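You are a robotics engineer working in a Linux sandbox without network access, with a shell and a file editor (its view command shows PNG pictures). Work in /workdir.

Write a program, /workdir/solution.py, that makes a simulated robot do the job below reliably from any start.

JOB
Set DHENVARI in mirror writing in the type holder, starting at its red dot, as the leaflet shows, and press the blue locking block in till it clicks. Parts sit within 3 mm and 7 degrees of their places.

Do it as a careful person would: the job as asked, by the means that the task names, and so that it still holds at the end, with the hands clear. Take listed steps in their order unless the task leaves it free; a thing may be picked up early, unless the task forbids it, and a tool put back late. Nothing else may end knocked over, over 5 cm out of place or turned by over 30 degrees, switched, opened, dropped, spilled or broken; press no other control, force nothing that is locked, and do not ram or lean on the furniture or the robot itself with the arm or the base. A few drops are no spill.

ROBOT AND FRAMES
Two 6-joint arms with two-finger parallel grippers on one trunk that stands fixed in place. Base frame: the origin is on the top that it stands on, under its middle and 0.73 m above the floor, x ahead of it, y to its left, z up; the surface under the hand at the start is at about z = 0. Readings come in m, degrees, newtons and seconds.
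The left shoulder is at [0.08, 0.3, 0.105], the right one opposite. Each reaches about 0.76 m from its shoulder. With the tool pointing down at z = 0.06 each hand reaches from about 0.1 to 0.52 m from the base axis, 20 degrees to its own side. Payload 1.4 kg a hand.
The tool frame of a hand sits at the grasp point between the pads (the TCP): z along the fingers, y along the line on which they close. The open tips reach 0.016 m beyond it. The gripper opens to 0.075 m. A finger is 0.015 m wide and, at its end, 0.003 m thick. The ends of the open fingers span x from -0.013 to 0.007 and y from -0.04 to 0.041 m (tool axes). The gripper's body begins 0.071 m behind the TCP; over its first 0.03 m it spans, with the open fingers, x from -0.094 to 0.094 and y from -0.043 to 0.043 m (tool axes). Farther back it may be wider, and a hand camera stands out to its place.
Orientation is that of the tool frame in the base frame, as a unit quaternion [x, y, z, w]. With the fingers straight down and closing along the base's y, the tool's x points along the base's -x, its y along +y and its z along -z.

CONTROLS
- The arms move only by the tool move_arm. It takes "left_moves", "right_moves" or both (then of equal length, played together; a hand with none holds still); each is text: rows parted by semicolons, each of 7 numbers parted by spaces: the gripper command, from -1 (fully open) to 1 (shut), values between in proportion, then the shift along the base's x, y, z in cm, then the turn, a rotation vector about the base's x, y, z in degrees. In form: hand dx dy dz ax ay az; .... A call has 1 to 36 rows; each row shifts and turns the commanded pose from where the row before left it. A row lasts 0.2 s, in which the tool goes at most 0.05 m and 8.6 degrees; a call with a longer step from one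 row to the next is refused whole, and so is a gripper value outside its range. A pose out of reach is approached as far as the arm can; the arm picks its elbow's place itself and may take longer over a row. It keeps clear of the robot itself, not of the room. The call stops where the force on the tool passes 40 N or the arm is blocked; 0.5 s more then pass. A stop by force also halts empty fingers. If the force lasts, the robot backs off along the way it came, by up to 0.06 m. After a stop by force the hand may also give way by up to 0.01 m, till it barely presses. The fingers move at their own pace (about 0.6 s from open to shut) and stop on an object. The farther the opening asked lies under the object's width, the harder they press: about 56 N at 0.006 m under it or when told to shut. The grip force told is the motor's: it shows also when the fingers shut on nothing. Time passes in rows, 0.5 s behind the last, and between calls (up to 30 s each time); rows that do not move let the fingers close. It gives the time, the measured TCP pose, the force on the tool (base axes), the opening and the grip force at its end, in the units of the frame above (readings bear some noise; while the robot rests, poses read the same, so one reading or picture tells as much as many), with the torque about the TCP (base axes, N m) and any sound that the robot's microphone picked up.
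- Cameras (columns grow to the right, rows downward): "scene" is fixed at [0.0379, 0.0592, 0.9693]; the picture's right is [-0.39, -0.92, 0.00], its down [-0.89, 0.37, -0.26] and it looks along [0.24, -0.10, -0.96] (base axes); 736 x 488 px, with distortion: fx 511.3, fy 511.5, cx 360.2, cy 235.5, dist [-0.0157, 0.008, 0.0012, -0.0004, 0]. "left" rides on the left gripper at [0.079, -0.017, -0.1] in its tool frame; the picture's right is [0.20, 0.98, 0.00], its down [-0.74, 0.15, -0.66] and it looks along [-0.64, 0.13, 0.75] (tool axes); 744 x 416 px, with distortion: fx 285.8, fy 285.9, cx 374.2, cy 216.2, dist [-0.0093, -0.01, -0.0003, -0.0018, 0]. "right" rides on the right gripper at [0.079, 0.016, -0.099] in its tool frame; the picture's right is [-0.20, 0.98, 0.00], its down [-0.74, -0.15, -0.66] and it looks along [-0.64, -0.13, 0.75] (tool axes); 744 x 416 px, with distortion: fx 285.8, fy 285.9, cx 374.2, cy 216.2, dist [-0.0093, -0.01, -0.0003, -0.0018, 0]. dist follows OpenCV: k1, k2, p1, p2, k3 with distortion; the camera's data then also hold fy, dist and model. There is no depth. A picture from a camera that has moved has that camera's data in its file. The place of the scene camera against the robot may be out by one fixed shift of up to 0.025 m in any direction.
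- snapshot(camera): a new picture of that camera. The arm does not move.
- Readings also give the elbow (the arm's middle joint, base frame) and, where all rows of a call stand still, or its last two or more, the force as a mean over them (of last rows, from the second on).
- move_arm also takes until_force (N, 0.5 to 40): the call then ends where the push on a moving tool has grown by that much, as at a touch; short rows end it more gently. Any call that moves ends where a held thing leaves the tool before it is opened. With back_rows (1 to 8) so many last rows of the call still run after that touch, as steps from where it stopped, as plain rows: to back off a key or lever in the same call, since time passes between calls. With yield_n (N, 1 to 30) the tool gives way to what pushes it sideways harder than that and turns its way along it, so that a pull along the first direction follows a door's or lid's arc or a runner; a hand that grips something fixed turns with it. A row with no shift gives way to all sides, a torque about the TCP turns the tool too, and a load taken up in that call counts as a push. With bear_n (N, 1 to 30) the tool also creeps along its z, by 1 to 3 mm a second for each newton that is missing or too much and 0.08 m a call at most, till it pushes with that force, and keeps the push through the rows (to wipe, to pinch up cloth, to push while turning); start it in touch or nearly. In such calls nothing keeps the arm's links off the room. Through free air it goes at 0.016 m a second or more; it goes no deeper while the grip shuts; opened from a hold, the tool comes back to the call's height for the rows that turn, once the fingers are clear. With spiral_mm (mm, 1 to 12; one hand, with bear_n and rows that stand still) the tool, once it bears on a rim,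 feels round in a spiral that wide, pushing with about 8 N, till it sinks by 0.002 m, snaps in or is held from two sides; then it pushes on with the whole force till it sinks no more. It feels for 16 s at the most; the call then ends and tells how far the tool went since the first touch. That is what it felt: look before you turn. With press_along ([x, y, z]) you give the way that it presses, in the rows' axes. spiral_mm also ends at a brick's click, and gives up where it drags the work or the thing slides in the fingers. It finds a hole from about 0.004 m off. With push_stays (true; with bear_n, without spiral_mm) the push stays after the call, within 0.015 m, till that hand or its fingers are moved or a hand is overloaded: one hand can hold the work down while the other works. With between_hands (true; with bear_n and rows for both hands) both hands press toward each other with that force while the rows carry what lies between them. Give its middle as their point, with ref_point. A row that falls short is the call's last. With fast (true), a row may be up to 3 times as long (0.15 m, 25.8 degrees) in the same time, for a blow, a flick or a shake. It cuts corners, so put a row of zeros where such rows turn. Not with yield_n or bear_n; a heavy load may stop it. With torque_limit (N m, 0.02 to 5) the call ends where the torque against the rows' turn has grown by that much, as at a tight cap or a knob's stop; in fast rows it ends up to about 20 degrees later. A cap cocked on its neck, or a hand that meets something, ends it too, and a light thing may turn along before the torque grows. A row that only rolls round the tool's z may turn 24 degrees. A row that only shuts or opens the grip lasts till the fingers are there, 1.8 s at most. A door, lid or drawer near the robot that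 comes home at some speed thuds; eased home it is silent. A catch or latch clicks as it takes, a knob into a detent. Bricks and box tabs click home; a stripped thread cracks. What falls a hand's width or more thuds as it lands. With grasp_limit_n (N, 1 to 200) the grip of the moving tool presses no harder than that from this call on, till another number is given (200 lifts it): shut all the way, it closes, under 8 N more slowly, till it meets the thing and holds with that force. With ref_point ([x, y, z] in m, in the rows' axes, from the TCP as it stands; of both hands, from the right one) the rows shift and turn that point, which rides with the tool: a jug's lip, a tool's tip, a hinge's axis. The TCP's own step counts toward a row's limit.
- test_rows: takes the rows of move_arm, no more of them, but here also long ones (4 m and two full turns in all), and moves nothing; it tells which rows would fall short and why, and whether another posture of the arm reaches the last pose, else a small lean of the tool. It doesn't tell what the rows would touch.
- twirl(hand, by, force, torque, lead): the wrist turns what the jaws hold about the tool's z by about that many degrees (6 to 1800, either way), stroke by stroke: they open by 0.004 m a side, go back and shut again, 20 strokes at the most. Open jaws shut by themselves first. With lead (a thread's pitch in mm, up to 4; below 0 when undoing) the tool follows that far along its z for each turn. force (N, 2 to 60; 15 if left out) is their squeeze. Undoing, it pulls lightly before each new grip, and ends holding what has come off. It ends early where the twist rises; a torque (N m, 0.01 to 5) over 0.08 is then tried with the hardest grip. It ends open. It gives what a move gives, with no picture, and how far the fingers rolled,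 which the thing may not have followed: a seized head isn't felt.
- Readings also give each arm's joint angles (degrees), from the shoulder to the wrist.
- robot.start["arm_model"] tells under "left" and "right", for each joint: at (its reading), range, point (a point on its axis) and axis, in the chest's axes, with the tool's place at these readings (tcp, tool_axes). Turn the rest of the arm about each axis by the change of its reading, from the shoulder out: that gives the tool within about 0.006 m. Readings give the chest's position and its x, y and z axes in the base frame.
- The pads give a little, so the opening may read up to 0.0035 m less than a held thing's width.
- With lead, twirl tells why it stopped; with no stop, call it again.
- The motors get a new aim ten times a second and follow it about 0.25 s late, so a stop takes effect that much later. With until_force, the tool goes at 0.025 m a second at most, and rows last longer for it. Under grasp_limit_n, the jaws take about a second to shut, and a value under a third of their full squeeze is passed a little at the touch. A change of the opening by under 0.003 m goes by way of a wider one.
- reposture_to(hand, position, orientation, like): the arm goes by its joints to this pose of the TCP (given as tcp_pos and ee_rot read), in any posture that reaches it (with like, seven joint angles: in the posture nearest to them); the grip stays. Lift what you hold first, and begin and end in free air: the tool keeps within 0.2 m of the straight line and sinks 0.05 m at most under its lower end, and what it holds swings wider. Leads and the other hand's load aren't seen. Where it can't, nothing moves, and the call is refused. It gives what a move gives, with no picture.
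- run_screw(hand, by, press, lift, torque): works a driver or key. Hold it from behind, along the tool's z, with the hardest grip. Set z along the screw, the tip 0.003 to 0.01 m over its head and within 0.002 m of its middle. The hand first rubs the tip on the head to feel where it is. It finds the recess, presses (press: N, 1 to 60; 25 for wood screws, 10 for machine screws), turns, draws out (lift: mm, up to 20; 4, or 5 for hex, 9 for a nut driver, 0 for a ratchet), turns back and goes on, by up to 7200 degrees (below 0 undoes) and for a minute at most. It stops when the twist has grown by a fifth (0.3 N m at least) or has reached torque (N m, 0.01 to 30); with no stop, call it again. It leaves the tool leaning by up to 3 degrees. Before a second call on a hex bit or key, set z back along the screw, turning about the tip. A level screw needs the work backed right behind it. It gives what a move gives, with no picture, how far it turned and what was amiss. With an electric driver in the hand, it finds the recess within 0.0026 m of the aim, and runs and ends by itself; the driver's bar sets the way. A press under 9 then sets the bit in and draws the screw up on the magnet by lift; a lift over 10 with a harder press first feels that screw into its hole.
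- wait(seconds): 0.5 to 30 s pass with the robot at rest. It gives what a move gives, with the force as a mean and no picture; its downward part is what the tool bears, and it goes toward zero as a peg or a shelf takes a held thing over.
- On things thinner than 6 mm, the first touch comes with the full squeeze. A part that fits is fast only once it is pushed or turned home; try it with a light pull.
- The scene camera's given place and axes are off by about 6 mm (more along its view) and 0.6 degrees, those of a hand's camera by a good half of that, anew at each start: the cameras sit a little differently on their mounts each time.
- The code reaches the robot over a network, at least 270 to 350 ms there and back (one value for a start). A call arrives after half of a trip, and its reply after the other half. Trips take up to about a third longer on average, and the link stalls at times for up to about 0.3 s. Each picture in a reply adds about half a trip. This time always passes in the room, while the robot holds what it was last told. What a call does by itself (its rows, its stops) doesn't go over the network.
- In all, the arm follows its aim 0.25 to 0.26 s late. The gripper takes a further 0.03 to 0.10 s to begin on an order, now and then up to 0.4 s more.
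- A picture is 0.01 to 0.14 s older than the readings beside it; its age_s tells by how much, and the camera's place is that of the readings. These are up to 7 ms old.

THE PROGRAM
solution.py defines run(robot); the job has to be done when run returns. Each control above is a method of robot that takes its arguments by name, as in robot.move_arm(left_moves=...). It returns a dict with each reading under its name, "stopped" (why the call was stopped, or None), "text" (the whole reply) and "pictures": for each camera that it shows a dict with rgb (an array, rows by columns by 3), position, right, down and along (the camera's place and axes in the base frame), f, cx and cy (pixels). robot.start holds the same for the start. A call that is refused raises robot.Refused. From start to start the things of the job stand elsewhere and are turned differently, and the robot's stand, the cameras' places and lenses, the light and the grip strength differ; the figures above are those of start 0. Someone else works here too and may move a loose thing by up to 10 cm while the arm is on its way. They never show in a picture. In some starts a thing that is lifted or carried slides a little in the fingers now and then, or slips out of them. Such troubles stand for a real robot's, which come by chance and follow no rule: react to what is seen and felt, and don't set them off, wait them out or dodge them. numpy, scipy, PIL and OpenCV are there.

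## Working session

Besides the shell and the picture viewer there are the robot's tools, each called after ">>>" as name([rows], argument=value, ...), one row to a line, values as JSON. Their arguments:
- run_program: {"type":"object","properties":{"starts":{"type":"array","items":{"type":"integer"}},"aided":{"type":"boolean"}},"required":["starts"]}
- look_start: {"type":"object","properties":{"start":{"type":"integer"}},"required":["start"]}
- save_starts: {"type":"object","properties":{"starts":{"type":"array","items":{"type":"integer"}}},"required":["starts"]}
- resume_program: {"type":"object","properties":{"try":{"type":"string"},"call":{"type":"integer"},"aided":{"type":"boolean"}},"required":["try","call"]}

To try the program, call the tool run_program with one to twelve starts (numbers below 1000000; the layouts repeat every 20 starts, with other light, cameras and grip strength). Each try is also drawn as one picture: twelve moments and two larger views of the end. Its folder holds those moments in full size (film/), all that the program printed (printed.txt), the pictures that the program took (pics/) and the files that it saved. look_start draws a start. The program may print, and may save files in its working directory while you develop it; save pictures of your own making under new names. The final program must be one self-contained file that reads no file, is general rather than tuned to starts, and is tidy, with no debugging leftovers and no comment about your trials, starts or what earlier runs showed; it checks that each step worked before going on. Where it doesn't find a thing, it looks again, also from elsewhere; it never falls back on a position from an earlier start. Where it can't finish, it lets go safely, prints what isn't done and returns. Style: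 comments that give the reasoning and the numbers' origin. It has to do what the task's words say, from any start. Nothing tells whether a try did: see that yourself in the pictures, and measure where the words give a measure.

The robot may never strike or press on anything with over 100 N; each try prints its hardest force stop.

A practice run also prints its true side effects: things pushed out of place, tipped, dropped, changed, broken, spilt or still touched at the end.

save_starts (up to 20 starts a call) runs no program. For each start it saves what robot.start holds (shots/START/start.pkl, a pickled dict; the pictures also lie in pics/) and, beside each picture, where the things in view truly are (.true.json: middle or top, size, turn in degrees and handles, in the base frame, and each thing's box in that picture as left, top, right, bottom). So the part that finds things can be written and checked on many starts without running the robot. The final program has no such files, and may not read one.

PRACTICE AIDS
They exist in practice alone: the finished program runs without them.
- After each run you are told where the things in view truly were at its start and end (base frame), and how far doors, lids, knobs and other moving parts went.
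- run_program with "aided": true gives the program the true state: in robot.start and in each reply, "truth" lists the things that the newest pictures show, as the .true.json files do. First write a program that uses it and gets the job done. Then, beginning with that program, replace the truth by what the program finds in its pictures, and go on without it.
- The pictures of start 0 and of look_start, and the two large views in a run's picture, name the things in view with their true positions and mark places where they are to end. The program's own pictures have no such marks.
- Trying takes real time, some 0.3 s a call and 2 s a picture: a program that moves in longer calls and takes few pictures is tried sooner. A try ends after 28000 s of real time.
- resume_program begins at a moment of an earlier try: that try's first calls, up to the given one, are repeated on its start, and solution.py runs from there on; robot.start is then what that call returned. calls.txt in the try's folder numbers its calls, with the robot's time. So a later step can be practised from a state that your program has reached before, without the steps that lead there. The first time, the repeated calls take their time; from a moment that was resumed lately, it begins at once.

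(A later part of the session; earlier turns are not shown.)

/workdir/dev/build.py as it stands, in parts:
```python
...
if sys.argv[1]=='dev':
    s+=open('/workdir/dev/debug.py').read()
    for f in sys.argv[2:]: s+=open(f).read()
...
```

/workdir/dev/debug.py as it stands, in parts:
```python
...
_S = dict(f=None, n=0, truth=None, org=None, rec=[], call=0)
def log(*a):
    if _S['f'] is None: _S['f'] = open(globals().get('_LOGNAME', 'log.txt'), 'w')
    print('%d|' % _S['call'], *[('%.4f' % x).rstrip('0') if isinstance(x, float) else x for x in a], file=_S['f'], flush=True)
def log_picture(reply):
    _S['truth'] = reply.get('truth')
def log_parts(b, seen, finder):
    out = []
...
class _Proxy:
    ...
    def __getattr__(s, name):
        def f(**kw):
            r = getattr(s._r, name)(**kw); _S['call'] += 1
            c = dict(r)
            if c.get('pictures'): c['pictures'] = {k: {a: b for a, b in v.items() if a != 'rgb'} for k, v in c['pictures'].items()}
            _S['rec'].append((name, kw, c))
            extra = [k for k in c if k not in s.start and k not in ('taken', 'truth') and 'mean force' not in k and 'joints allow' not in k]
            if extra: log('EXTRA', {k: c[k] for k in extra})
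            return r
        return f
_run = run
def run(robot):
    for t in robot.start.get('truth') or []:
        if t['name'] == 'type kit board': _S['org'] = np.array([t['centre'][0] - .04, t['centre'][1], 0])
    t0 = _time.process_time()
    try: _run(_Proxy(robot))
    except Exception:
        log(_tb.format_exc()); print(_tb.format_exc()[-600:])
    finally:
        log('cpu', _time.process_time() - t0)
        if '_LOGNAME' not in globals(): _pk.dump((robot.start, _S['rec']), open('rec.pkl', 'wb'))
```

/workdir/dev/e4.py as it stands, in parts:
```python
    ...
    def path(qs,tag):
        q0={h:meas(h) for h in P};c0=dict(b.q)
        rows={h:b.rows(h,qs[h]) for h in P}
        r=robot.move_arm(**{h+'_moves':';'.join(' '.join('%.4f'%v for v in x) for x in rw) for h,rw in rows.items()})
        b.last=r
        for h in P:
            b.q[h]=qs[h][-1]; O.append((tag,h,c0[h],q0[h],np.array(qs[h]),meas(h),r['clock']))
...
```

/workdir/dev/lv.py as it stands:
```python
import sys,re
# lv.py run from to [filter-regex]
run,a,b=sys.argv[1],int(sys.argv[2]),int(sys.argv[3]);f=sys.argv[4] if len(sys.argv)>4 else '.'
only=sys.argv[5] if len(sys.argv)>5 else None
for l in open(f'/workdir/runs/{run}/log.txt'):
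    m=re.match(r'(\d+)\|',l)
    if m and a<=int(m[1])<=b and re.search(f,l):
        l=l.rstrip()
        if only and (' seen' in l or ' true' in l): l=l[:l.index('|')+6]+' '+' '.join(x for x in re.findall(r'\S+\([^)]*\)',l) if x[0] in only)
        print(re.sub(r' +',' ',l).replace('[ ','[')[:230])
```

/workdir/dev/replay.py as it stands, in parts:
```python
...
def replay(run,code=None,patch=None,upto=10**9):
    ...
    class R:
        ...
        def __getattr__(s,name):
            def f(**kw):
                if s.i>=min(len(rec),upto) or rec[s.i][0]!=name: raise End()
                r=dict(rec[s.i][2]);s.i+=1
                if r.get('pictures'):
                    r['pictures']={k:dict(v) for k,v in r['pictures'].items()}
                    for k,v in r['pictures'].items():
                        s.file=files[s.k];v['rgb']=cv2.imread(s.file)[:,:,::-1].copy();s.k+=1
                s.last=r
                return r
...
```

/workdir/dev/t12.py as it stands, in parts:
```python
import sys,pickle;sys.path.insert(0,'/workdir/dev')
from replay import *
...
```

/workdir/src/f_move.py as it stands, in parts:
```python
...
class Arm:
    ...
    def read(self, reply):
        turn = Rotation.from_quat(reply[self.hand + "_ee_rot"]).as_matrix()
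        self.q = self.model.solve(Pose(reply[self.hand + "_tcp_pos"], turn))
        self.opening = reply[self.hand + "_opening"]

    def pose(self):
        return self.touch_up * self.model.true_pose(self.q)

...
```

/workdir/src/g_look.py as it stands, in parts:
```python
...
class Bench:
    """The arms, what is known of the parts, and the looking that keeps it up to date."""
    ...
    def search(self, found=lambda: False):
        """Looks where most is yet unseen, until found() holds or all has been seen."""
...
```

```bash
cd /workdir; python dev/lv.py 008_start5 237 250 'foot|held|play|true|EXTRA.*heard' bI; echo; python dev/lv.py 008_start9 340 356 'foot|held|play|true|seen|heard' bI; echo;  python dev/lv.py 008_start0 324 340 'foot|held|play|true|seen|heard' bI; for s in "6 366 372" "8 295 302" "10 459 466"; do set -- $s; echo; python dev/lv.py 008_start$1 $2 $3 'play|heard'; done
```

```text
237| play left 12 t 516. tcp [-0.1 56.6 67.8] off [-1.4 0.7 -1.2 0.4 -0.1 0. ] F [1.5, 0.1, -0.9] op 0.0188
238| held block 0.00 0.84 [0. -0.1 0.3 0. 0.9 0. ] now [-2.4 0.4 17.9]
238| true I(-0 41 36|-90 t0) b(-2 58 51|90 t6)
238| foot block [-2.8 4. 15.4] [-0.5 5.9 0.3]
239| play left 6 t 519.2 tcp [-0.9 50.7 64.4] off [-2.2 6.1 0.1 1.1 0. 0. ] F [-2.6, 3.8, 0.0] op 0.0188
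239| foot block [-4.3 -1.3 12.2] [1.1 6. 0.1]
240| play left 5 t 521. tcp [0.1 51. 60.2] off [-1.2 4.4 5.9 1.2 -0.1 0. ] F [0.4, 1.3, 5.3] op 0.0188
240| foot block [-3.2 -0.9 8. ] [1.2 5.9 0.1]
241| play left 6 t 523.1 tcp [1.3 51.1 59. ] off [-12. 4.5 8.7 0.9 1.2 -0.3] F [-4.1, 2.0, 7.1] op 0.0188
241| foot block [-2.7 -1. 6.9] [1. 7.3 -0.2]
242| play left 6 t 525.2 tcp [-2.7 51.3 60.4] off [-3. 4.6 15.9 0.3 0. -0.2] F [0.2, 3.9, 14.8] op 0.0188
242| foot block [-3.1 -1.2 7.9] [0.3 0.1 -0.2]
243| EXTRA {'heard': 'snap'}
243| play left 4 t 526.9 tcp [-0.3 53.5 50.2] off [-0.6 0.8 13.8 -0.1 -1.2 -0. ] F [-2.0, 3.2, 13.4] op 0.019
243| foot block [-0. 0.8 -2.2] [-0.1 -1.2 -0. ]
244| play left 4 t 528.5 tcp [-0.3 53.5 49.7] off [-0.6 0.8 22.3 -0.1 -1.2 -0. ] F [-1.2, 2.4, 19.1] op 0.019
244| foot block [-0. 0.8 -2.7] [-0.1 -1.2 -0. ]
245| play left 4 t 530.2 tcp [-0.5 53.5 47.1] off [-0.8 0.8 29.7 -0.5 -1.3 -0.1] F [-1.0, 4.7, 26.6] op 0.019
245| foot block [-0.2 0.6 -5.4] [-0.5 -1.3 -0.1]
246| play left 4 t 532.1 tcp [-0.5 53.6 50.6] off [-0.8 1. 48.1 -0.9 -1.6 -0.1] F [-1.7, 1.7, 3.2] op 0.019 stopped in row 4 (left hand): the force on the tool passed its limit at 41 N (the readings are from after the stop); the c
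247| EXTRA {'heard': 'pop', 'stops so far': '1, the hardest at 41 N'}
247| play left 12 t 535.4 tcp [-3.3 54.7 87.2] off [-2.7 1.1 -7.7 0.6 1. 0. ] F [0.7, 0.1, 0.3] op 0.019
248| play left 12 t 538.8 tcp [-67.5 -0.9 94.5] off [-0.1 -0.6 -0.1 -0.4 0.1 0.4] F [-2.5, 2.8, -1.6] op 0.019
249| held block 0.00 0.80 [0. -0.3 -0.3 -0. -1.6 -0. ] now [-2.4 0.1 17.6]
249| true I(-8 53 36|-89 t0) b(-66 -2 77|1 t4)
250| play left 14 t 544. tcp [-66.4 -1.7 40.6] off [1. -1.6 2.1 -0.5 0.2 0.2] F [0.2, -1.0, 1.1] op 0.019

340| held block 0.00 0.65 [-0.7 0.3 0.2 -0. -0.4 0. ] now [-2.4 0.3 18.9]
340| seen 
340| true I(-0 41 36|-89 t0) b(-2 57 80|-89 t5)
341| play left 12 t 714.3 tcp [0.2 60.3 69. ] off [-0.6 0.5 -1.3 0.2 0.2 0.2] F [0.5, 0.2, -0.1] op 0.019
342| held block 0.00 0.49 [0.2 0. 0.6 0. 1.2 -0. ] now [-2.1 0.3 19.5]
342| seen 
342| true I(-0 41 36|-89 t0) b(-1 60 51|-89 t6)
342| foot block [-2.5 5.4 14.6] [1.4 6.2 0.2]
343| play left 6 t 717.2 tcp [1.5 54. 67.2] off [0.7 5.1 1.4 0.2 -0.1 -0.4] F [-3.8, 5.6, -1.8] op 0.019
343| foot block [-1.3 -2.8 13.4] [0.2 5.9 -0.4]
344| play left 5 t 719.1 tcp [1.4 53.7 62.4] off [0.6 2.7 6.6 0.2 -0.1 -0.3] F [0.9, 1.3, 1.7] op 0.019
344| foot block [-1.4 -3.1 8.6] [0.2 5.9 -0.3]
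345| play left 6 t 721.1 tcp [4.4 55.4 54.6] off [-8.4 4.5 2.8 1.2 0.9 -0.1] F [-5.6, 4.2, -0.8] op 0.019
345| foot block [1.1 -0.9 0.8] [1.2 6.9 -0. ]
346| play left 6 t 723.2 tcp [-0.1 54.9 53.7] off [0.3 3.9 7.8 0.8 0.4 -0.1] F [5.9, -4.6, 5.4] op 0.019
346| foot block [0. -1.7 -0.2] [0.8 0.4 -0.1]
347| play left 4 t 725. tcp [-0. 56.6 53.1] off [0.3 -0.4 15.2 -0.3 -0.6 0. ] F [3.5, -1.9, 8.6] op 0.019
347| foot block [0.6 -0.5 -0.8] [-0.2 -0.6 0. ]
348| play left 4 t 726.7 tcp [-0. 57. 52.6] off [0.3 0. 23.7 -0.5 -0.9 0. ] F [2.7, -3.5, 13.0] op 0.019
348| foot block [0.8 -0.2 -1.3] [-0.5 -0.9 0. ]
349| play left 4 t 728.3 tcp [-0.5 56.8 52.2] off [-0.1 -0.1 33.2 -1.1 -1.4 0. ] F [2.2, -2.0, 17.2] op 0.019
349| foot block [0.6 -0.7 -1.7] [-1.1 -1.4 0. ]
350| EXTRA {'heard': 'snap'}
350| play left 4 t 730. tcp [-0.9 56.8 50.8] off [-0.5 -0.2 46.9 -1.3 -1.5 0. ] F [0.9, -1.1, 25.0] op 0.019
350| foot block [0.2 -0.8 -3. ] [-1.3 -1.5 0. ]
351| EXTRA {'heard': 'pop'}
351| play left 10 t 733. tcp [0.7 56.8 54. ] off [1. 0.3 0. 0.3 -0.2 0. ] F [0.0, -0.7, -0.8] op 0.019
351| foot block [1.1 -0.5 0. ] [-0.7 -0.2 0. ]
352| play left 1 t 734.4 tcp [0.5 56.5 53.9] off [0.8 0. -0.1 0.2 -0.1 -0.2] F [1.7, -1.2, 0.4] op 0.0325
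353| play left 4 t 736. tcp [-0.7 57.3 76.6] off [-0.4 0.8 -5.5 0.6 0.1 -0.1] F [0.3, 0.3, -2.0] op 0.0325
354| seen I(-0.0 41.3 36.0|-91 up|0.96 0.31) block(0.1 54.2 34.5|-91 up|0.00 0.62)
354| true I(-0 41 36|-89 t0) b(-0 55 36|-90 t0)
355| play left 13 t 740.5 tcp [-44.5 464.9 115.3] off [3.1 -0.5 0.1 0.3 -0.4 -0.6] F [6.2, 4.8, 2.2] op 0.0325

324| held block 0.00 0.73 [-0.2 -0.1 -0.4 -0. 15.4 0. ] now [0.5 -0.1 19.1]
324| seen I(-0.2 40.5 36.0|-90 up|0.96 0.49)
324| true I(-0 41 36|90 t0) b(2 53 79|89 t5)
325| play right 15 t 745.4 tcp [-0.5 48.1 65.8] off [-1.2 -0.4 -2.4 -0.6 -0.1 -0.1] F [-0.8, -0.5, -2.6] op 0.019
326| held block 0.00 0.52 [0. -0. -0. -0. 5.4 0. ] now [0.5 -0.1 19.1]
326| seen 
326| true I(-0 41 36|90 t0) b(-2 57 48|89 t16)
326| foot block [-3.5 1.3 13.6] [-6.1 5.8 0.5]
327| play right 6 t 748.7 tcp [0.9 43. 63. ] off [0.3 7.1 0.7 0.6 -0. 0.5] F [2.8, 5.9, 0.9] op 0.019
327| foot block [-1.9 -0.8 12.8] [0.6 6. 0.6]
328| play right 5 t 750.6 tcp [0.9 43.8 61.9] off [0.3 5.9 9.6 0.7 -0.2 0.6] F [2.8, 3.4, 3.6] op 0.019
328| foot block [-1.8 0.1 11.7] [0.7 5.9 0.6]
329| play right 6 t 752.7 tcp [4.6 44. 57.8] off [-8. 6.1 9.5 1.8 0.7 0.9] F [-4.5, -0.9, 0.5] op 0.019
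329| foot block [1.4 0.7 7.8] [1.7 6.7 1. ]
330| play right 6 t 754.7 tcp [-0.4 45.6 56.4] off [-0.3 7.7 14. 2.5 0.3 0.6] F [3.7, 0.7, 7.1] op 0.019
330| foot block [-0.6 2.7 6.4] [2.5 0.3 0.6]
331| play right 4 t 756.4 tcp [-0.7 46.2 55.9] off [-0.5 2.3 21.5 2.4 0.4 0.4] F [-1.4, -4.6, 8.7] op 0.019
331| foot block [-0.9 3.3 5.9] [2.4 0.4 0.4]
332| play right 4 t 758.1 tcp [-0.8 46.3 55.2] off [-0.7 2.4 29.8 2.7 0.3 0.1] F [0.3, -4.1, 13.0] op 0.019
332| foot block [-1. 3.5 5.2] [2.7 0.3 0.1]
333| play right 4 t 759.8 tcp [-0.9 46.3 54.4] off [-0.8 2.4 38.9 3. 0.3 -0. ] F [-0.4, -6.7, 17.9] op 0.019
333| foot block [-1. 3.7 4.4] [3. 0.3 -0. ]
334| play right 4 t 761.5 tcp [-1.3 46.7 53. ] off [-1.2 2.8 52.5 3.5 -0.1 -0.3] F [-4.4, -11.6, 22.7] op 0.019
334| foot block [-1.1 4.3 3.2] [3.5 -0.1 -0.3]
335| play right 11 t 764.6 tcp [-0.1 45.9 57.7] off [0.1 2.6 7. 1.1 0.1 0.1] F [-2.3, -2.9, 0.6] op 0.019
335| foot block [-0.1 2. 7.2] [0.1 0.1 0.1]
336| play right 1 t 765.8 tcp [-0.3 45.9 56.6] off [-0.2 2.5 5.9 1.1 -0.1 0.3] F [-1.2, -2.0, -0.9] op 0.032
337| play right 4 t 767.5 tcp [-2.4 42.7 74.4] off [-2.2 -0.6 -6.5 -0.7 1.3 0.1] F [-0.2, 0.0, -3.6] op 0.032
338| seen I(-0.2 39.6 36.0|-89 up|0.91 0.56)
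338| true I(-0 41 36|90 t0) b(1 56 41|90 t21)
339| play right 12 t 774. tcp [-17. 20.9 114. ] off [0.8 -0.7 4. 1.2 0.1 0.3] F [-3.2, -5.9, -2.7] op 0.0751
340| seen I(-0.2 39.6 36.0|-89 up|0.84 0.54)
340| true I(-0 41 36|90 t0) b(1 56 41|90 t21)

366| play left 5 t 863.1 tcp [0.7 53. 64.4] off [-0. 3.7 7.9 0.2 -0.1 -0.3] F [1.4, 1.4, 1.8] op 0.019
367| play left 6 t 865.1 tcp [4.7 54.3 57.2] off [-8. 5. 4.6 0.9 0.6 0.3] F [-5.3, 3.4, -0.3] op 0.019
368| play left 6 t 867.2 tcp [-0.3 53.2 54.8] off [0.2 4. 8.2 0.7 0.2 0.1] F [3.9, -2.6, 4.5] op 0.019
369| play left 4 t 868.9 tcp [0.6 54.8 54.1] off [1. -0.5 15.5 -0.1 -0.6 0.3] F [3.2, -3.9, 8.9] op 0.019
370| EXTRA {'heard': 'snap'}
370| play left 4 t 870.6 tcp [0.1 54.7 53. ] off [0.6 -0.6 23.4 -0.5 -1. 0.3] F [3.0, -3.5, 13.1] op 0.019
371| play left 4 t 872.2 tcp [0.6 55.3 52.6] off [1.1 0. 32.9 -1. -1.4 0.3] F [2.6, -4.1, 18.4] op 0.019
372| play left 4 t 873.9 tcp [0.3 55.4 51.9] off [0.8 0.1 47.3 -1.5 -1.8 0.2] F [0.8, -1.9, 24.3] op 0.019

295| play left 5 t 646.3 tcp [-0.3 57.8 64.3] off [-1.4 2.7 6. 0.4 0.1 0.3] F [2.5, 0.5, 3.6] op 0.019
296| play left 6 t 648.3 tcp [1.5 58.2 64.1] off [-11.6 3.2 9.8 0.6 1.5 0.6] F [-6.8, 0.3, 4.2] op 0.019
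297| play left 6 t 650.6 tcp [-2.8 57.9 65.5] off [-2.6 2.8 17. -0.3 0.4 1.3] F [2.8, 3.2, 12.8] op 0.019
298| play left 4 t 652.2 tcp [-2.1 59.1 65.2] off [-1.8 -2. 24.7 -1.1 -0.3 1.7] F [2.0, 1.1, 18.9] op 0.019
299| EXTRA {'heard': 'snap'}
299| play left 4 t 653.9 tcp [-0. 59.6 54.5] off [0.2 -1.4 23. -0.9 -0.7 1. ] F [2.1, 1.9, 17.7] op 0.019
300| play left 4 t 655.7 tcp [-0.1 59.4 53.8] off [0.2 -1.7 32.3 -1.3 -1. 1.2] F [-1.3, 4.5, 23.7] op 0.019
301| play left 4 t 657.4 tcp [-2.1 59.9 50.1] off [-1.8 -1.1 43.6 -1.8 -0.5 1.3] F [-4.0, 6.9, 35.9] op 0.019
302| play left 10 t 660.2 tcp [-0.5 59.6 54.6] off [-0.3 -1. -1.8 -0.9 -0.1 0.6] F [-3.3, -1.0, -4.7] op 0.019

459| play right 6 t 1100. tcp [-0.5 48.5 59.9] off [0.4 8.2 11.7 2.6 0.2 0.4] F [3.7, 4.0, 4.3] op 0.0189
460| play right 4 t 1101.7 tcp [-1.5 49.3 58. ] off [-0.6 3.1 17.9 2.1 -0.3 0.3] F [-0.7, -1.8, 5.6] op 0.0189
461| play right 4 t 1103.3 tcp [-1.7 49.3 54.7] off [-0.7 3.1 23.6 2.1 -0.4 0.2] F [1.2, -0.9, 9.6] op 0.0189
462| play right 4 t 1105. tcp [-1.7 50.1 52.7] off [-0.8 3.8 31.5 2.3 -0.5 0.1] F [1.0, 0.4, 13.6] op 0.0189
463| EXTRA {'heard': 'snap', 'stops so far': '1, the hardest at 40 N'}
463| play right 4 t 1106.7 tcp [-1.8 51.6 49.9] off [-0.9 5.4 43.7 3.4 -0.9 0. ] F [-0.2, -2.1, 18.6] op 0.0186
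464| play right 11 t 1109.8 tcp [-0.7 51.4 52.7] off [0.3 5.6 -3.6 1.4 -0.1 -0. ] F [-2.6, -2.6, -5.2] op 0.0191
465| play right 1 t 1111.5 tcp [-0.7 51.6 52.5] off [0.3 5.8 -3.8 1.6 0.1 -0. ] F [-0.1, -0.3, 0.6] op 0.0321
466| play right 4 t 1113.2 tcp [-1.8 46.1 74.4] off [-0.8 0.4 -7.6 -0.6 0.4 -0.3] F [-0.5, 0.0, -2.7] op 0.0321
```

```bash
cd /workdir; grep -h " set " runs/008_*/log.txt | awk '{gsub(/[\[\]]/," ");print $3,$4,$5,$9}' | sort | awk '{a[$1]=a[$1] " | " $2 " " $3 " " $4} END{for(k in a)print k,a[k]}'; for s in 7 11; do n=$(grep "does not show in its place" runs/008_start$s/log.txt | tail -1 | cut -d'|' -f1); python dev/lv.py 008_start$s $((n-15)) $n 'foot|held|play|true|seen|grip|grasp' $([ $s = 7 ] && echo IR || echo RA); echo; done
```

```text
N  | -0.1 -0.6 0.6 | -0.1 -0.9 0. | -0.1 1.6 0. | -0.2 -0.6 -1.2 | -0.4 -0.9 -0.6 | -0.4 2. 1.2 | -0.4 2.7 0. | -0.5 0. -0.6 | -0.6 1.7 1.2 | 0.1 -0.3 0. | 0.5 -0.8 -0.6 | 0.6 1.1 -0.6
A  | -0.1 0. 0.6 | -0.1 1.5 -1.2 | -0.2 1.3 -0.6 | -0.4 0. -0.6 | -0.4 1.4 -0.6 | -0.4 1.8 1.9 | 0. 0. 1.2 | 0. 1.4 0. | 0.1 0.5 0. | 0.2 0.8 -0.6 | 0.4 2.3 0.
block  | 0.1 -0.3 -0.6 | 0.1 1. 0.6 | 0.1 1.3 -0.6 | 0.2 0.9 1.9 | 0.4 0.7 1.3 | 0.4 1.3 1.9 | 0.4 2.6 2.5 | 0.6 2.8 1.2
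D  | -0.1 -0.1 0.7 | -0.1 -0.4 1.2 | -0.1 3. 0.6 | -0.2 -0.3 0.6 | -0.2 -0.4 1.2 | -0.2 -0.6 0. | -0.2 -0.6 1.2 | -0.2 3.4 1.2 | 0. -0.3 0. | 0. 1.8 0. | 0.1 2.5 1.2 | 0.4 0. 0. | 0.5 0.1 -0.6
R  | -0.4 -0.3 -1.2 | -0.5 0. -0.6 | -0.5 0.8 -0.6 | 0. -0.3 -0.6 | 0. 1.1 -0.6 | 0.1 -0.4 0. | 0.1 0.4 -1.3 | 0.2 -0.3 -1.2 | 0.4 0.8 -1.9
E  | -0.1 1.3 0.6 | -0.2 -1.1 0. | -0.2 2.8 0. | -0.4 -0.1 0. | -0.4 -0.3 -1.2 | -0.4 -0.4 -1.2 | -0.5 -1.1 -1.9 | 0. 0.3 -0.6 | 0. 2. 0. | 0. 2.8 1.2 | 0.1 2. 0. | 0.2 -0.8 0. | 0.2 0.6 0.6 | 0.5 1.8 -0.7
H  | -0.1 0. 0.7 | -0.1 1. 0. | -0.1 2.4 0. | -0.2 -0.9 -1.2 | -0.2 0.3 0.7 | -0.2 1.9 0.7 | -0.4 -0.6 0. | 0.2 0.9 0. | 0.4 0.3 0. | 0.4 1.9 -0.6 | 0.6 0.4 0.6
V  | -0.1 -0.2 0. | -0.2 0.4 -0.6 | -0.4 -0.1 0.6 | -0.4 0. 0.6 | -0.4 0.6 0.7 | 0.1 -0.4 -1.9 | 0.1 0. 1.9 | 0.4 -0.5 0. | 0.4 1.5 0.6 | 0.5 1.7 -1.2
I  | -0.1 -1. 0. | -0.2 0.3 -1.9 | -0.2 0.5 0.7 | -0.4 0. -0.6 | 0.1 1.3 0. | 0.2 1.5 0. | 0.2 1.9 -1.2 | 0.4 1.3 -1.2
261| play left 11 t 549.3 tcp [94. 202.5 62.9] off [-1.2 0.9 1.9 -0. -0.2 -0.1] F [-0.4, -0.3, -0.2] op 0.0339
262| play left 12 t 552.6 tcp [95.1 202.5 42.4] off [-0.1 1. 1.4 0.2 0. -0. ] F [0.1, -0.1, 0.0] op 0.0339
263| seen I(101.1 203.0 24.0|14 up|0.61 0.43)
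263| true R(-0 30 36|-90 t0) I(102 206 24|-167 t0)
263| grasp miss [1.2 -1.5 -1.9 -0.2 -0.1 -0. ]
264| play left 1 t 554.5 tcp [94.1 203.1 42.9] off [-0. 0.9 1.5 0.3 0. -0. ] F [2.2, 0.3, 1.4] op 0.0191
264| gripped I 0.02 0.0191
265| play left 15 t 558.5 tcp [4.9 53.9 96. ] off [3.7 -0.5 -1.8 0.5 -0.1 0.5] F [4.2, -1.8, 0.4] op 0.0191
266| held I 0.66 0.26 [4.2 -0.7 0.7 -0. 5.7 -0. ] now [-2.5 -0.7 19.6]
266| seen 
266| true R(-0 30 36|-90 t0) I(5 48 76|91 t6)
267| play left 12 t 562.7 tcp [1.5 54. 71.1] off [0.3 -0.4 -0.7 0.1 0. 0. ] F [2.1, -1.0, -0.1] op 0.0191
268| held I 0.68 0.61 [-5.1 -0.2 1.6 -0. 22.3 0. ] now [-11.9 -0.2 20.5]
268| seen 
268| true R(-0 30 36|-90 t0) I(-1 47 53|90 t6)
268| foot I [-3.3 5.2 15.7] [22.3 5.9 -1.2]
269| play left 5 t 565.6 tcp [2.9 65.5 52.6] off [2.1 -0.8 0.3 0.6 -0. 0.2] F [5.4, -3.0, 1.5] op 0.0191
269| foot I [0.1 5.5 2.1] [0.6 6. 0.2]
270| play left 6 t 567.7 tcp [3.9 66. 52.1] off [-8.9 -0.3 3.7 0.1 0.8 0.2] F [-5.6, 0.1, 2.3] op 0.0191
270| foot I [0.7 5.8 1.8] [0.1 6.8 0.2]
271| play left 6 t 569.8 tcp [0.1 65.4 50.7] off [0. -0.9 8.3 -0.5 0.2 -0. ] F [3.0, 0.6, 6.4] op 0.0191
271| foot I [-0.2 4.9 0.4] [-0.4 0.2 -0. ]
272| play left 9 t 572.5 tcp [-1.1 57.3 50.8] off [-1.1 7.6 1.3 1.1 -0.1 0.3] F [-2.3, 5.0, 3.1] op 0.0191
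272| foot I [-1.1 -3.9 0.9] [-1.9 -0.1 0.3]
273| play left 10 t 575.4 tcp [-0.1 58.9 51. ] off [-0.1 -0.9 0.9 -0.5 -0.1 0.2] F [-0.1, 0.0, -0.7] op 0.0191
273| foot I [-0.1 -2.1 1. ] [-1.4 -0.1 0.2]
274| play left 1 t 576.6 tcp [2.1 58.7 51.1] off [2. -1.1 1. -0.4 -0.6 0.1] F [-0.4, -0.4, 0.2] op 0.032
275| play left 4 t 578.4 tcp [-1.5 60.6 78. ] off [-1.5 0.7 -3.9 0. 0.5 0.2] F [0.0, -0.3, -2.1] op 0.032
276| seen R(-0.2 30.4 36.0|-88 up|0.93 0.49)
276| true R(-0 30 36|-90 t0) I(-0 51 28|170 t90)

206| seen R(139.8 -166.6 24.0|162 up|0.96 0.67)
206| true A(-0 16 36|-90 t0) R(140 -167 24|161 t0)
206| grasp miss [1.4 -0.8 0.3 0. -0.1 0.1]
207| play right 9 t 460.7 tcp [138.9 -164.9 41.2] off [-1. 1.2 -0.2 0.1 -0.2 0.2] F [-0.6, 0.1, -0.7] op 0.034
208| seen R(139.8 -166.4 24.0|161 up|0.97 0.67)
208| true A(-0 16 36|-90 t0) R(140 -167 24|161 t0)
208| grasp miss [0.2 -0.9 0.2 -0.2 0. -0.6]
209| play right 1 t 462.8 tcp [139. -165.5 41.1] off [-0.7 0.8 -0.2 0.2 -0.1 0. ] F [-3.3, 0.4, -0.7] op 0.019
209| gripped R 0.02 0.019
210| play right 16 t 467. tcp [3.3 31.5 97.2] off [2.3 -3.1 1.3 -0. -0.5 -1. ] F [0.8, 0.4, -0.8] op 0.019
211| held R 0.71 0.71 [-3.5 -1. 6.6 0. 7.3 0. ] now [-1.1 -1. 23.6]
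211| seen A(0.1 16.0 36.0|-91 up|0.97 0.42)
211| true A(-0 16 36|-90 t0) R(6 31 78|-91 t5)
212| play right 13 t 471.9 tcp [-1.4 26.1 73.7] off [-1.8 -0.7 -0.7 -0.4 0.3 0.1] F [0.5, 1.4, 0.0] op 0.019
213| held R 0.71 0.65 [-0.2 0. 0.1 -0. -0.4 0. ] now [-1.3 -1. 23.7]
213| seen A(0.0 14.7 36.0|-90 up|0.94 0.48)
213| true A(-0 15 36|-90 t0) R(-4 30 57|-90 t9)
213| foot R [-4.6 6.9 15.7] [0.1 6.2 0.3]
214| play right 5 t 475. tcp [-0.7 27.6 65.1] off [-1. 0.8 5.5 0.7 -0.3 0.2] F [-0.8, -0.7, 0.6] op 0.019
214| foot R [-3. 7.2 7.6] [0.7 5.7 0.3]
215| play right 6 t 477.1 tcp [3.9 26.2 57.7] off [-8.5 -0.6 2.1 0. 1. 0.1] F [-6.0, -2.6, -1.6] op 0.019
215| foot R [0.8 5.3 0.2] [-0. 7. 0.1]
216| play right 6 t 479.3 tcp [-1.3 27.6 52.8] off [-0.2 0.8 3.1 0.7 0.8 -0.1] F [2.4, 3.5, 4.3] op 0.019
216| foot R [-0.7 7.2 -4.8] [0.7 0.8 -0.1]
217| play right 9 t 482. tcp [0.6 24.9 57.7] off [1.7 14.4 -0.5 2.8 -0.4 0.6] F [2.2, 6.6, 0.2] op 0.019
217| foot R [1.8 3.9 -0.1] [-0.2 -0.4 0.6]
218| play right 10 t 484.9 tcp [0.2 25.5 57.1] off [1.3 5.1 -0.8 1.1 -0. 0.3] F [0.1, 0.9, -1.8] op 0.019
218| foot R [1.2 4.7 -0.6] [0.1 -0. 0.3]
219| play right 1 t 486.2 tcp [-0.9 24.1 56.5] off [0.2 3.7 -1.3 0.9 0.2 0.3] F [-0.1, 1.2, -0.7] op 0.032
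220| play right 4 t 488. tcp [-3. 20.8 75.4] off [-1.8 0.5 -6.6 -0.1 1.1 0.2] F [1.0, 1.7, -1.5] op 0.032
221| seen A(-0.4 14.7 36.0|-91 up|0.97 0.41)
221| true A(-0 15 36|-90 t0) R(-0 49 31|-31 t90)
```

```bash
cd /workdir; cat > dev/sets.py <<'E'
import re,glob,sys
nom=dict(D=-57,H=-42,E=-28,N=-14,V=.5,A=15.5,R=30.5,I=41.5,b=54.5)
for d in sorted(glob.glob(f'/workdir/runs/{sys.argv[1]}_*'),key=lambda d:int(d.split('start')[1])):
    L=open(d+'/log.txt').read().splitlines();o=[]
    for i,l in enumerate(L):
        m=re.match(r'\d+\| set (\w)\w* \[(.*)\]',l)
        if m:
            t=re.search(m[1]+r'\((\S+) (\S+) (\S+)\|',L[i-1])
            feet=[re.findall(r'-?[\d.]+',x.split('[')[1])[1] for x in L[max(i-14,0):i] if ' foot' in x]
            o.append('%s %s/%.1f (%s %s)'%(m[1],m[2].split()[1],float(t[2])-nom[m[1]] if t else 99,*feet[-2:]))
    print(d.split('_')[-1],' '.join(o))
E
python dev/sets.py 008
cat > dev/grab.py <<'E'
import sys,pickle;sys.path.insert(0,'/workdir/dev')
from replay import *
# collects every located view of some runs (uses each run's own code)
out=[]
for run in sys.argv[2:]:
    def patch(G):
        old=G['Bench'].locate
        def loc(self,arm,view,cov,hanging_free=True):
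            m=old(self,arm,view,cov,hanging_free)
            t=G['_R'].last.get('truth');org=G['_S']['org'];tp=arm.pose()
            pic=dict(G['_R'].last['pictures'][arm.hand]);pic.pop('rgb')
            out.append(dict(run=run,file=G['_R'].file,call=G['_R'].i,pic=pic,p=view.pose.p.copy(),R=view.pose.R.copy(),free=np.packbits(view.free>0.5),truth=t,org=org,tool=(tp.p,tp.R),held=arm.held and (arm.held.kind.name,arm.held.pose.p,arm.held.pose.R),opening=arm.opening,matched=m,hand=arm.hand))
            return m
        G['Bench'].locate=loc
    replay(run,patch=patch)
pickle.dump(out,open(sys.argv[1],'wb'));print(len(out))
E
python - <<'E'
# log the same things directly in future runs, so that no replay is needed
p='/workdir/dev/debug.py';s=open(p).read()
s=s.replace("_run = run\n","""_LOOKS = []
def _locate(self, arm, view, cov, hanging_free=True, _old=Bench.locate):
    m = _old(self, arm, view, cov, hanging_free); tp = arm.pose(); last = _S['rec'][-1][2]
    _LOOKS.append(dict(k=_S['n'] - 1, call=_S['call'], pic=last['pictures'][arm.hand], p=view.pose.p.copy(), R=view.pose.R.copy(), truth=last.get('truth'), org=_S['org'], tool=(tp.p, tp.R), held=arm.held and (arm.held.kind.name, arm.held.pose.p, arm.held.pose.R), opening=arm.opening, matched=m, hand=arm.hand))
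    return m
Bench.locate = _locate
_run = run
""").replace("    _S['truth'] = reply.get('truth')\n","    _S['truth'] = reply.get('truth'); _S['n'] += 1\n").replace("open('rec.pkl', 'wb'))","open('rec.pkl', 'wb')); _pk.dump(_LOOKS, open('looks.pkl', 'wb'))")
s=s.replace("and 'joints allow' not in k","and 'joints allow' not in k and 'stop' not in k")
open(p,'w').write(s)
E
export OMP_NUM_THREADS=1 OPENBLAS_NUM_THREADS=1; (python dev/grab.py dev/l8a.pkl 008_start7 008_start0 >/tmp/a.out 2>&1 &  python dev/grab.py dev/l8b.pkl 008_start11 008_start3 008_start2 008_start9 >/tmp/b.out 2>&1; wait); tail -1 /tmp/a.out /tmp/b.out; grep -h cpu runs/008_*/log.txt
```

```text
start0 D -0.3/0.0 (0.2 0.6) H 1.9/2.0 (-2.7 -0.3) E 1.8/1.0 (-5. -1.6) N -0.9/-1.0 (-1.2 0.1) V -0.2/-0.5 (-4.7 -1.7) A 1.4/0.5 (-4.1 -0.8) R -0.4/-0.5 (1.3 2.5) I -1./-0.5 (-2.4 -1.8)
start1 D -0.6/0.0 (-0.7 0.3) H 2.4/2.0 (-4.2 -0.3) H -0.6/0.0 (-2.2 -1.2) E 0.6/0.0 (-2.9 0.3) N 2./2.0 (-5.4 -2.1) N -0.3/0.0 (-2.2 -0.6) V -0.5/-0.5 (-1.3 0.3) A 1.8/1.5 (-6.4 -1.) R 1.1/0.5 (-5.2 -3.4) I 1.5/1.5 (-5.5 -2.2) b 0.9/0.5 (1.9 0.7)
start2 
start3 
start4 D 2.5/3.0 (-7.9 -3.6) D 3.4/3.0 (-5.4 -1.6) D -0.6/0.0 (-0.7 0.2) H 1./1.0 (-5.4 -1.9) E -1.1/-1.0 (-0.4 0.6) N -0.8/0.0 (-3.4 -0.7) V 1.7/1.5 (-6.4 -2.7) A 1.5/1.5 (-6.3 -2.7) R 0.8/1.5 (-3. -0.4) I 0.3/-0.5 (-1.8 -0.3) b 1.3/0.5 (0.1 -0.4)
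start5 D 0.1/0.0 (-2.7 -0.6) H 0.9/1.0 (-1.9 -0.5) E -0.3/0.0 (-3.6 -1.7) N 1.1/0.0 (-1.1 1.3) V 0.6/0.5 (-1.4 0.3) A 0./-0.5 (-3.2 -1.8) R -0.3/-0.5 (-3.2 -1.6) I 0./-0.5 (-5. -2.3)
start6 D -0.3/0.0 (0. 0.9) H 0./0.0 (-2.7 -1.4) E 1.3/1.0 (-4.2 -0.1) N -0.6/-1.0 (0.1 1.6) V 0.4/0.5 (-4.5 -1.8) A 0./-0.5 (-3.9 -2.1) R 0./-0.5 (-1. 0.1) I 1.3/0.5 (-0.1 1.1) b 2.8/0.5 (4.4 2.3) b 1./0.5 (-0.7 -0.1)
start7 D 0./0.0 (-6.4 -4.4) H 0.4/0.0 (-6. -3.6) E 2.8/2.0 (-6.3 -1.) E 2./2.0 (-1.8 -0.6) E -0.4/0.0 (-1.6 -0.2) N 0./0.0 (-2.4 -0.9) V 1.5/1.5 (-6.6 -3.1) A 1.3/1.5 (-6. -2.4) R -0.3/-0.5 (-5.3 -3.)
start8 D 1.8/2.0 (-4.6 -1.7) H 0.3/0.0 (-3. -1.2) E 2./2.0 (-4. -0.9) E 2.8/3.0 (0.3 1.6) E -0.1/0.0 (-0.1 0.9) N 1.7/1.0 (-1.8 -1.) V -0.4/-0.5 (2. 3.3) A 0.5/0.5 (-4.2 -1.9) R 0.8/0.5 (-4.5 -0.7) I 0.5/0.5 (0.7 2.3) b 0.7/0.5 (-2.1 -2.5)
start9 D 3./3.0 (-3.5 -1.1) D -0.4/0.0 (0.7 1.8) H 0.3/0.0 (-2.8 -0.7) E 0.3/-1.0 (-4.5 -2.7) N 1.6/1.0 (-3.1 -0.8) V 0./-0.5 (-0.8 0.2) A 2.3/1.5 (-5.2 -1.6) A 0./-0.5 (0.4 1.1) R -0.3/-0.5 (-1. -0.2) I 1.3/0.5 (-2.7 0.3) b 2.6/0.5 (2.1 0.3) b -0.3/0.5 (-0.8 -0.5)
start10 D -0.1/0.0 (1.2 2.3) H -0.9/0.0 (2.2 3.2) E -0.8/-1.0 (1.8 3.) N 2.7/3.0 (-5.2 -0.8) N -0.9/-1.0 (-1.3 0.4) V 0./-0.5 (-0.9 0.5) A 1.4/1.5 (-5.4 -2.3) R 0.4/-0.5 (-5.3 -1.9) I 1.9/1.5 (-1.2 0.1) b 1.3/0.5 (7.2 5.3)
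start11 D -0.4/0.0 (-1.1 0.2) H 1.9/2.0 (-3.6 -0.7) E -1.1/-1.0 (0.6 1.7) N -0.6/0.0 (-2.3 -1.1) V -0.1/-0.5 (-2.1 -1.) A 0.8/0.5 (-5.9 -3.6)
Still running in the background as job /tmp/bash_jobs.1000/736302a1a6d8 (pid 2919).
```

```bash
cd /workdir; grep -h cpu runs/008_*/log.txt | tr '\n' ' '; for s in 0 6 7 9 10 11 2; do grep -n -B3 "cannot reach\|no free way" runs/008_start$s/log.txt | grep -v " true\| locate\| seen" | cut -d'|' -f1,2 | sed 's/^[0-9]*[-:]//' | tr -s ' ' | cut -c1-150 | head -8; echo; done
```

```text
408| cpu 150.8323 358| cpu 103.422 468| cpu 233.7985 230| cpu 51.8448 75| cpu 25.691 194| cpu 67.888 360| cpu 115.6164 391| cpu 109.6092 377| cpu 133.3707 286| cpu 59.8857 306| cpu 58.2393 355| cpu 65.9125 265| grasp miss [ 1.5 -0.8 -0.8 0. -0.1 -0.2]
266| play right 1 t 615.1 tcp [ 78.4 -285.2 42. ] off [-0.8 -0. 0.5 -0.1 0. -0.1] F [-1.9, -0.4, -0.2] op 0.019 
266| gripped R 0.02 0.019
266| SETBACK R the right arm cannot reach a pose

278| grasp miss [ 0.1 -1.1 0.6 -0.1 0.2 -1.2]
279| play right 1 t 673. tcp [ -64.2 -101.2 40.6] off [ 0.7 1. -0.4 0. -0.1 0.2] F [-0.2, 0.3, -0.1] op 0.0188 
279| gripped R 0.02 0.0188
279| SETBACK R the right arm cannot reach a pose

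160| grasp miss [ 0.3 0.7 -1.8 -0.1 0.3 -0.4]
161| play right 1 t 329.9 tcp [ 112.8 -323.8 43.3] off [-0.7 0.3 1.7 0.1 -0.1 0. ] F [-2.7, 0.2, -0.3] op 0.0189 
161| gripped N 0.02 0.0189
161| SETBACK N the right arm cannot reach a pose

182| grasp miss [ 0.7 -0.2 0.3 0.2 -0.4 -0.4]
183| play right 1 t 375.7 tcp [ 65.5 -99.6 40.9] off [-0.2 0.4 -0.3 -0.1 0.2 0.1] F [0.8, 0.7, 0.2] op 0.0192 
183| gripped V 0.02 0.0192
183| SETBACK V the right arm cannot reach a pose

241| SETBACK R the left arm has no free way

142| grasp miss [-0.4 0.4 -0.1 -0.1 0. 0.3]
143| play right 1 t 316.7 tcp [ -79.8 -156.6 41.3] off [-0.3 0.1 0.5 -0. -0. -0.1] F [-2.3, -1.8, -0.2] op 0.019 
143| gripped V 0.02 0.019
143| SETBACK V the right arm has no free way

74| SETBACK D the left arm has no free way
74| SETBACK D the left arm has no free way
74| SETBACK D the left arm has no free way
```

```bash
cd /workdir; python dev/lv.py 008_start2 20 75 'examined|read|SETB|PLAN|seen .*\?|locate.*(None|0\.[0-5])' '?D' | head -30; echo; python dev/lv.py 008_start3 20 200 'examined|read|SETB|PLAN|seen .*[?D]|true.*D|held|locate \w* (None|0\.[0-5])' '?D' | head -50
```

```text
20| locate left 0.8 [0.1 -0.4 -0.6 -0.1 -0.1 0.2]
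22| locate left 0.75 [-0.8 -1.7 -0.8 0.2 0.3 -0.1]
24| locate left 0.81 [0.1 1.5 -0.4 -0.3 0. -0. ]
26| locate left 0.79 [0.5 0.5 -0.6 -0.1 0.1 -0.1]
28| locate left 0.83 [1.2 -0.3 -0.2 -0.3 -0.2 -0.4]
28| seen ?(-116.5 235.9 7.0|166 [-1. 0.2 0. ]|0.00 0.87)
30| locate left 0.76 [1. -0.2 0.2 -0.1 -0.1 -0.3]
30| seen ?(-116.5 234.6 7.0|166 [-1. 0.2 0. ]|0.00 0.84)
32| locate left 0.84 [-0.2 0.3 -0.9 0. -0.1 -0. ]
34| locate left 0.82 [-2. -1. 0.1 -0.1 0. -0.3]
36| locate left 0.81 [-0.1 -0.2 0.1 0.1 0.1 -0.1]
39| locate right 0.85 [1.4 -1. 1. 0.1 -0. -0.1]
41| locate right 0.83 [0.2 0.4 0.5 0. -0. -0.1]
44| locate left 0.82 [0.6 0.3 -0.9 -0. 0.3 -0.1]
46| locate left 0.76 [0.4 0.9 -0.1 -0. 0. 0.1]
48| locate left 0.79 [0.2 0.4 0.6 -0.2 0. -0. ]
50| locate left 0.79 [0.4 -0.2 -0.9 0.2 0. 0.1]
52| locate left 0.81 [0.2 -0.3 0.3 -0. -0. -0.1]
52| seen ?(-115.8 235.1 7.0|165 [-1. 0.3 0. ]|0.00 0.73)
55| locate right 0.84 [0.3 0.1 -0.3 0.2 -0.1 -0.2]
57| locate right 0.8 [0.4 -0.3 0. -0.1 0. -0.1]
59| locate right 0.79 [0.6 -0.2 0.4 0.1 0. -0. ]
62| locate left 0.74 [-0.7 0.7 1. 0.1 0.2 0.1]
64| locate left 0.84 [-0.2 0.8 0.4 -0.2 0.2 -0.1]
64| examined ? [-115.8 235.1 7. ] []
64| SETBACK D what was taken for a part does not show from other sides
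66| locate left 0.82 [-0.1 -0.4 -0.1 -0.1 0.1 -0.2]
66| seen ?(-116.3 236.9 7.0|166 [-1. 0.2 0. ]|0.00 0.84)
66| examined ? [-116.3 236.9 7. ] []
66| SETBACK D what was taken for a part does not show from other sides

26| seen D(-103.1 39.2 12.0|-52 up|0.97 0.43)
26| true D(-103 39 12|-49 t0)
28| seen D(-103.1 39.1 12.0|-46 up|0.90 0.50)
37| true D(-103 39 12|-49 t0)
39| seen D(-102.8 38.6 12.0|-50 up|0.99 0.47)
39| true D(-103 39 12|-49 t0)
46| seen D(-102.8 39.8 12.0|-50 up|0.98 0.51)
46| true D(-103 39 12|-49 t0)
48| seen D(-102.8 39.8 12.0|-50 up|0.89 0.61)
48| true D(-103 39 12|-49 t0)
50| true D(-103 39 12|-49 t0)
62| true D(-103 39 12|-49 t0)
62| PLAN D right 1 -27. 0.028 0.02 None
65| seen D(-103.0 39.1 12.0|-51 up|0.94 0.59)
65| true D(-103 39 12|-49 t0)
68| true D(-103 39 12|-49 t0)
68| SETBACK D it is no longer where it was
70| seen D(-102.7 39.0 12.0|-49 up|0.98 0.58)
70| true D(-103 39 12|-49 t0)
70| PLAN D left 1 -14. 0.028 0.02 None
73| seen D(-102.3 39.0 12.0|-49 up|0.96 0.60)
73| true D(-103 39 12|-49 t0)
76| seen D(-103.0 38.9 12.0|-46 up|0.87 0.40)
76| true D(-103 39 12|-49 t0)
79| held D 0.83 0.84 [-5.3 1.4 7.1 -0. 1.6 0. ] now [-6.4 1.4 24. ]
79| true D(-2 -50 77|-91 t6)
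81| held D 0.74 0.82 [0.2 -0. 0.3 0. 1.2 0. ] now [-6.3 1.4 24.2]
81| true D(-2 -42 56|-91 t6)
89| true D(-0 -59 37|-90 t36)
89| SETBACK D it does not show in its place
91| seen ?(0.8 -56.4 41.0|91 [-0. 1. 0.]|0.00 0.68)
91| true D(-0 -59 37|-90 t36)
94| true D(-0 -59 37|-90 t36)
97| seen ?(-0.1 -54.7 41.0|91 [-0. 1. 0.]|0.00 0.66)
97| true D(-0 -59 37|-90 t36)
99| true D(-0 -59 37|-90 t36)
99| examined ? [-0.1 -54.7 41. ] (array([0., 0., 0.]), array([-0.1, -54.2, 41. ]), array([-1., 0., 0.]), [np.float64(0.39), np.float64(0.64), np.float64(0.23)])
99| SETBACK D what was taken for a part does not show from other sides
101| seen ?(-1.0 -61.4 31.0|88 [0. 1. 0.]|0.00 0.66)
101| true D(-0 -59 37|-90 t36)
104| true D(-0 -59 37|-90 t36)
107| seen ?(0.8 -61.9 31.0|96 [-0.1 1. 0. ]|0.00 0.54)
107| true D(-0 -59 37|-90 t36)
109| true D(-0 -59 37|-90 t36)
109| examined ? [0.8 -61.9 31. ] (array([0., 0., 0.]), array([0.6, -59.9, 38. ]), array([-1., 0., 0.]), [np.float64(0.52), np.float64(0.37), np.float64(0.27)])
109| SETBACK D what was taken for a part does not show from other sides
111| seen ?(0.5 -56.2 41.0|91 [-0. 1. 0.]|0.00 0.68)
111| true D(-0 -59 37|-90 t36)
114| true D(-0 -59 37|-90 t36)
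117| seen ?(-0.0 -54.5 41.0|90 [-0. 1. 0.]|0.00 0.66)
```

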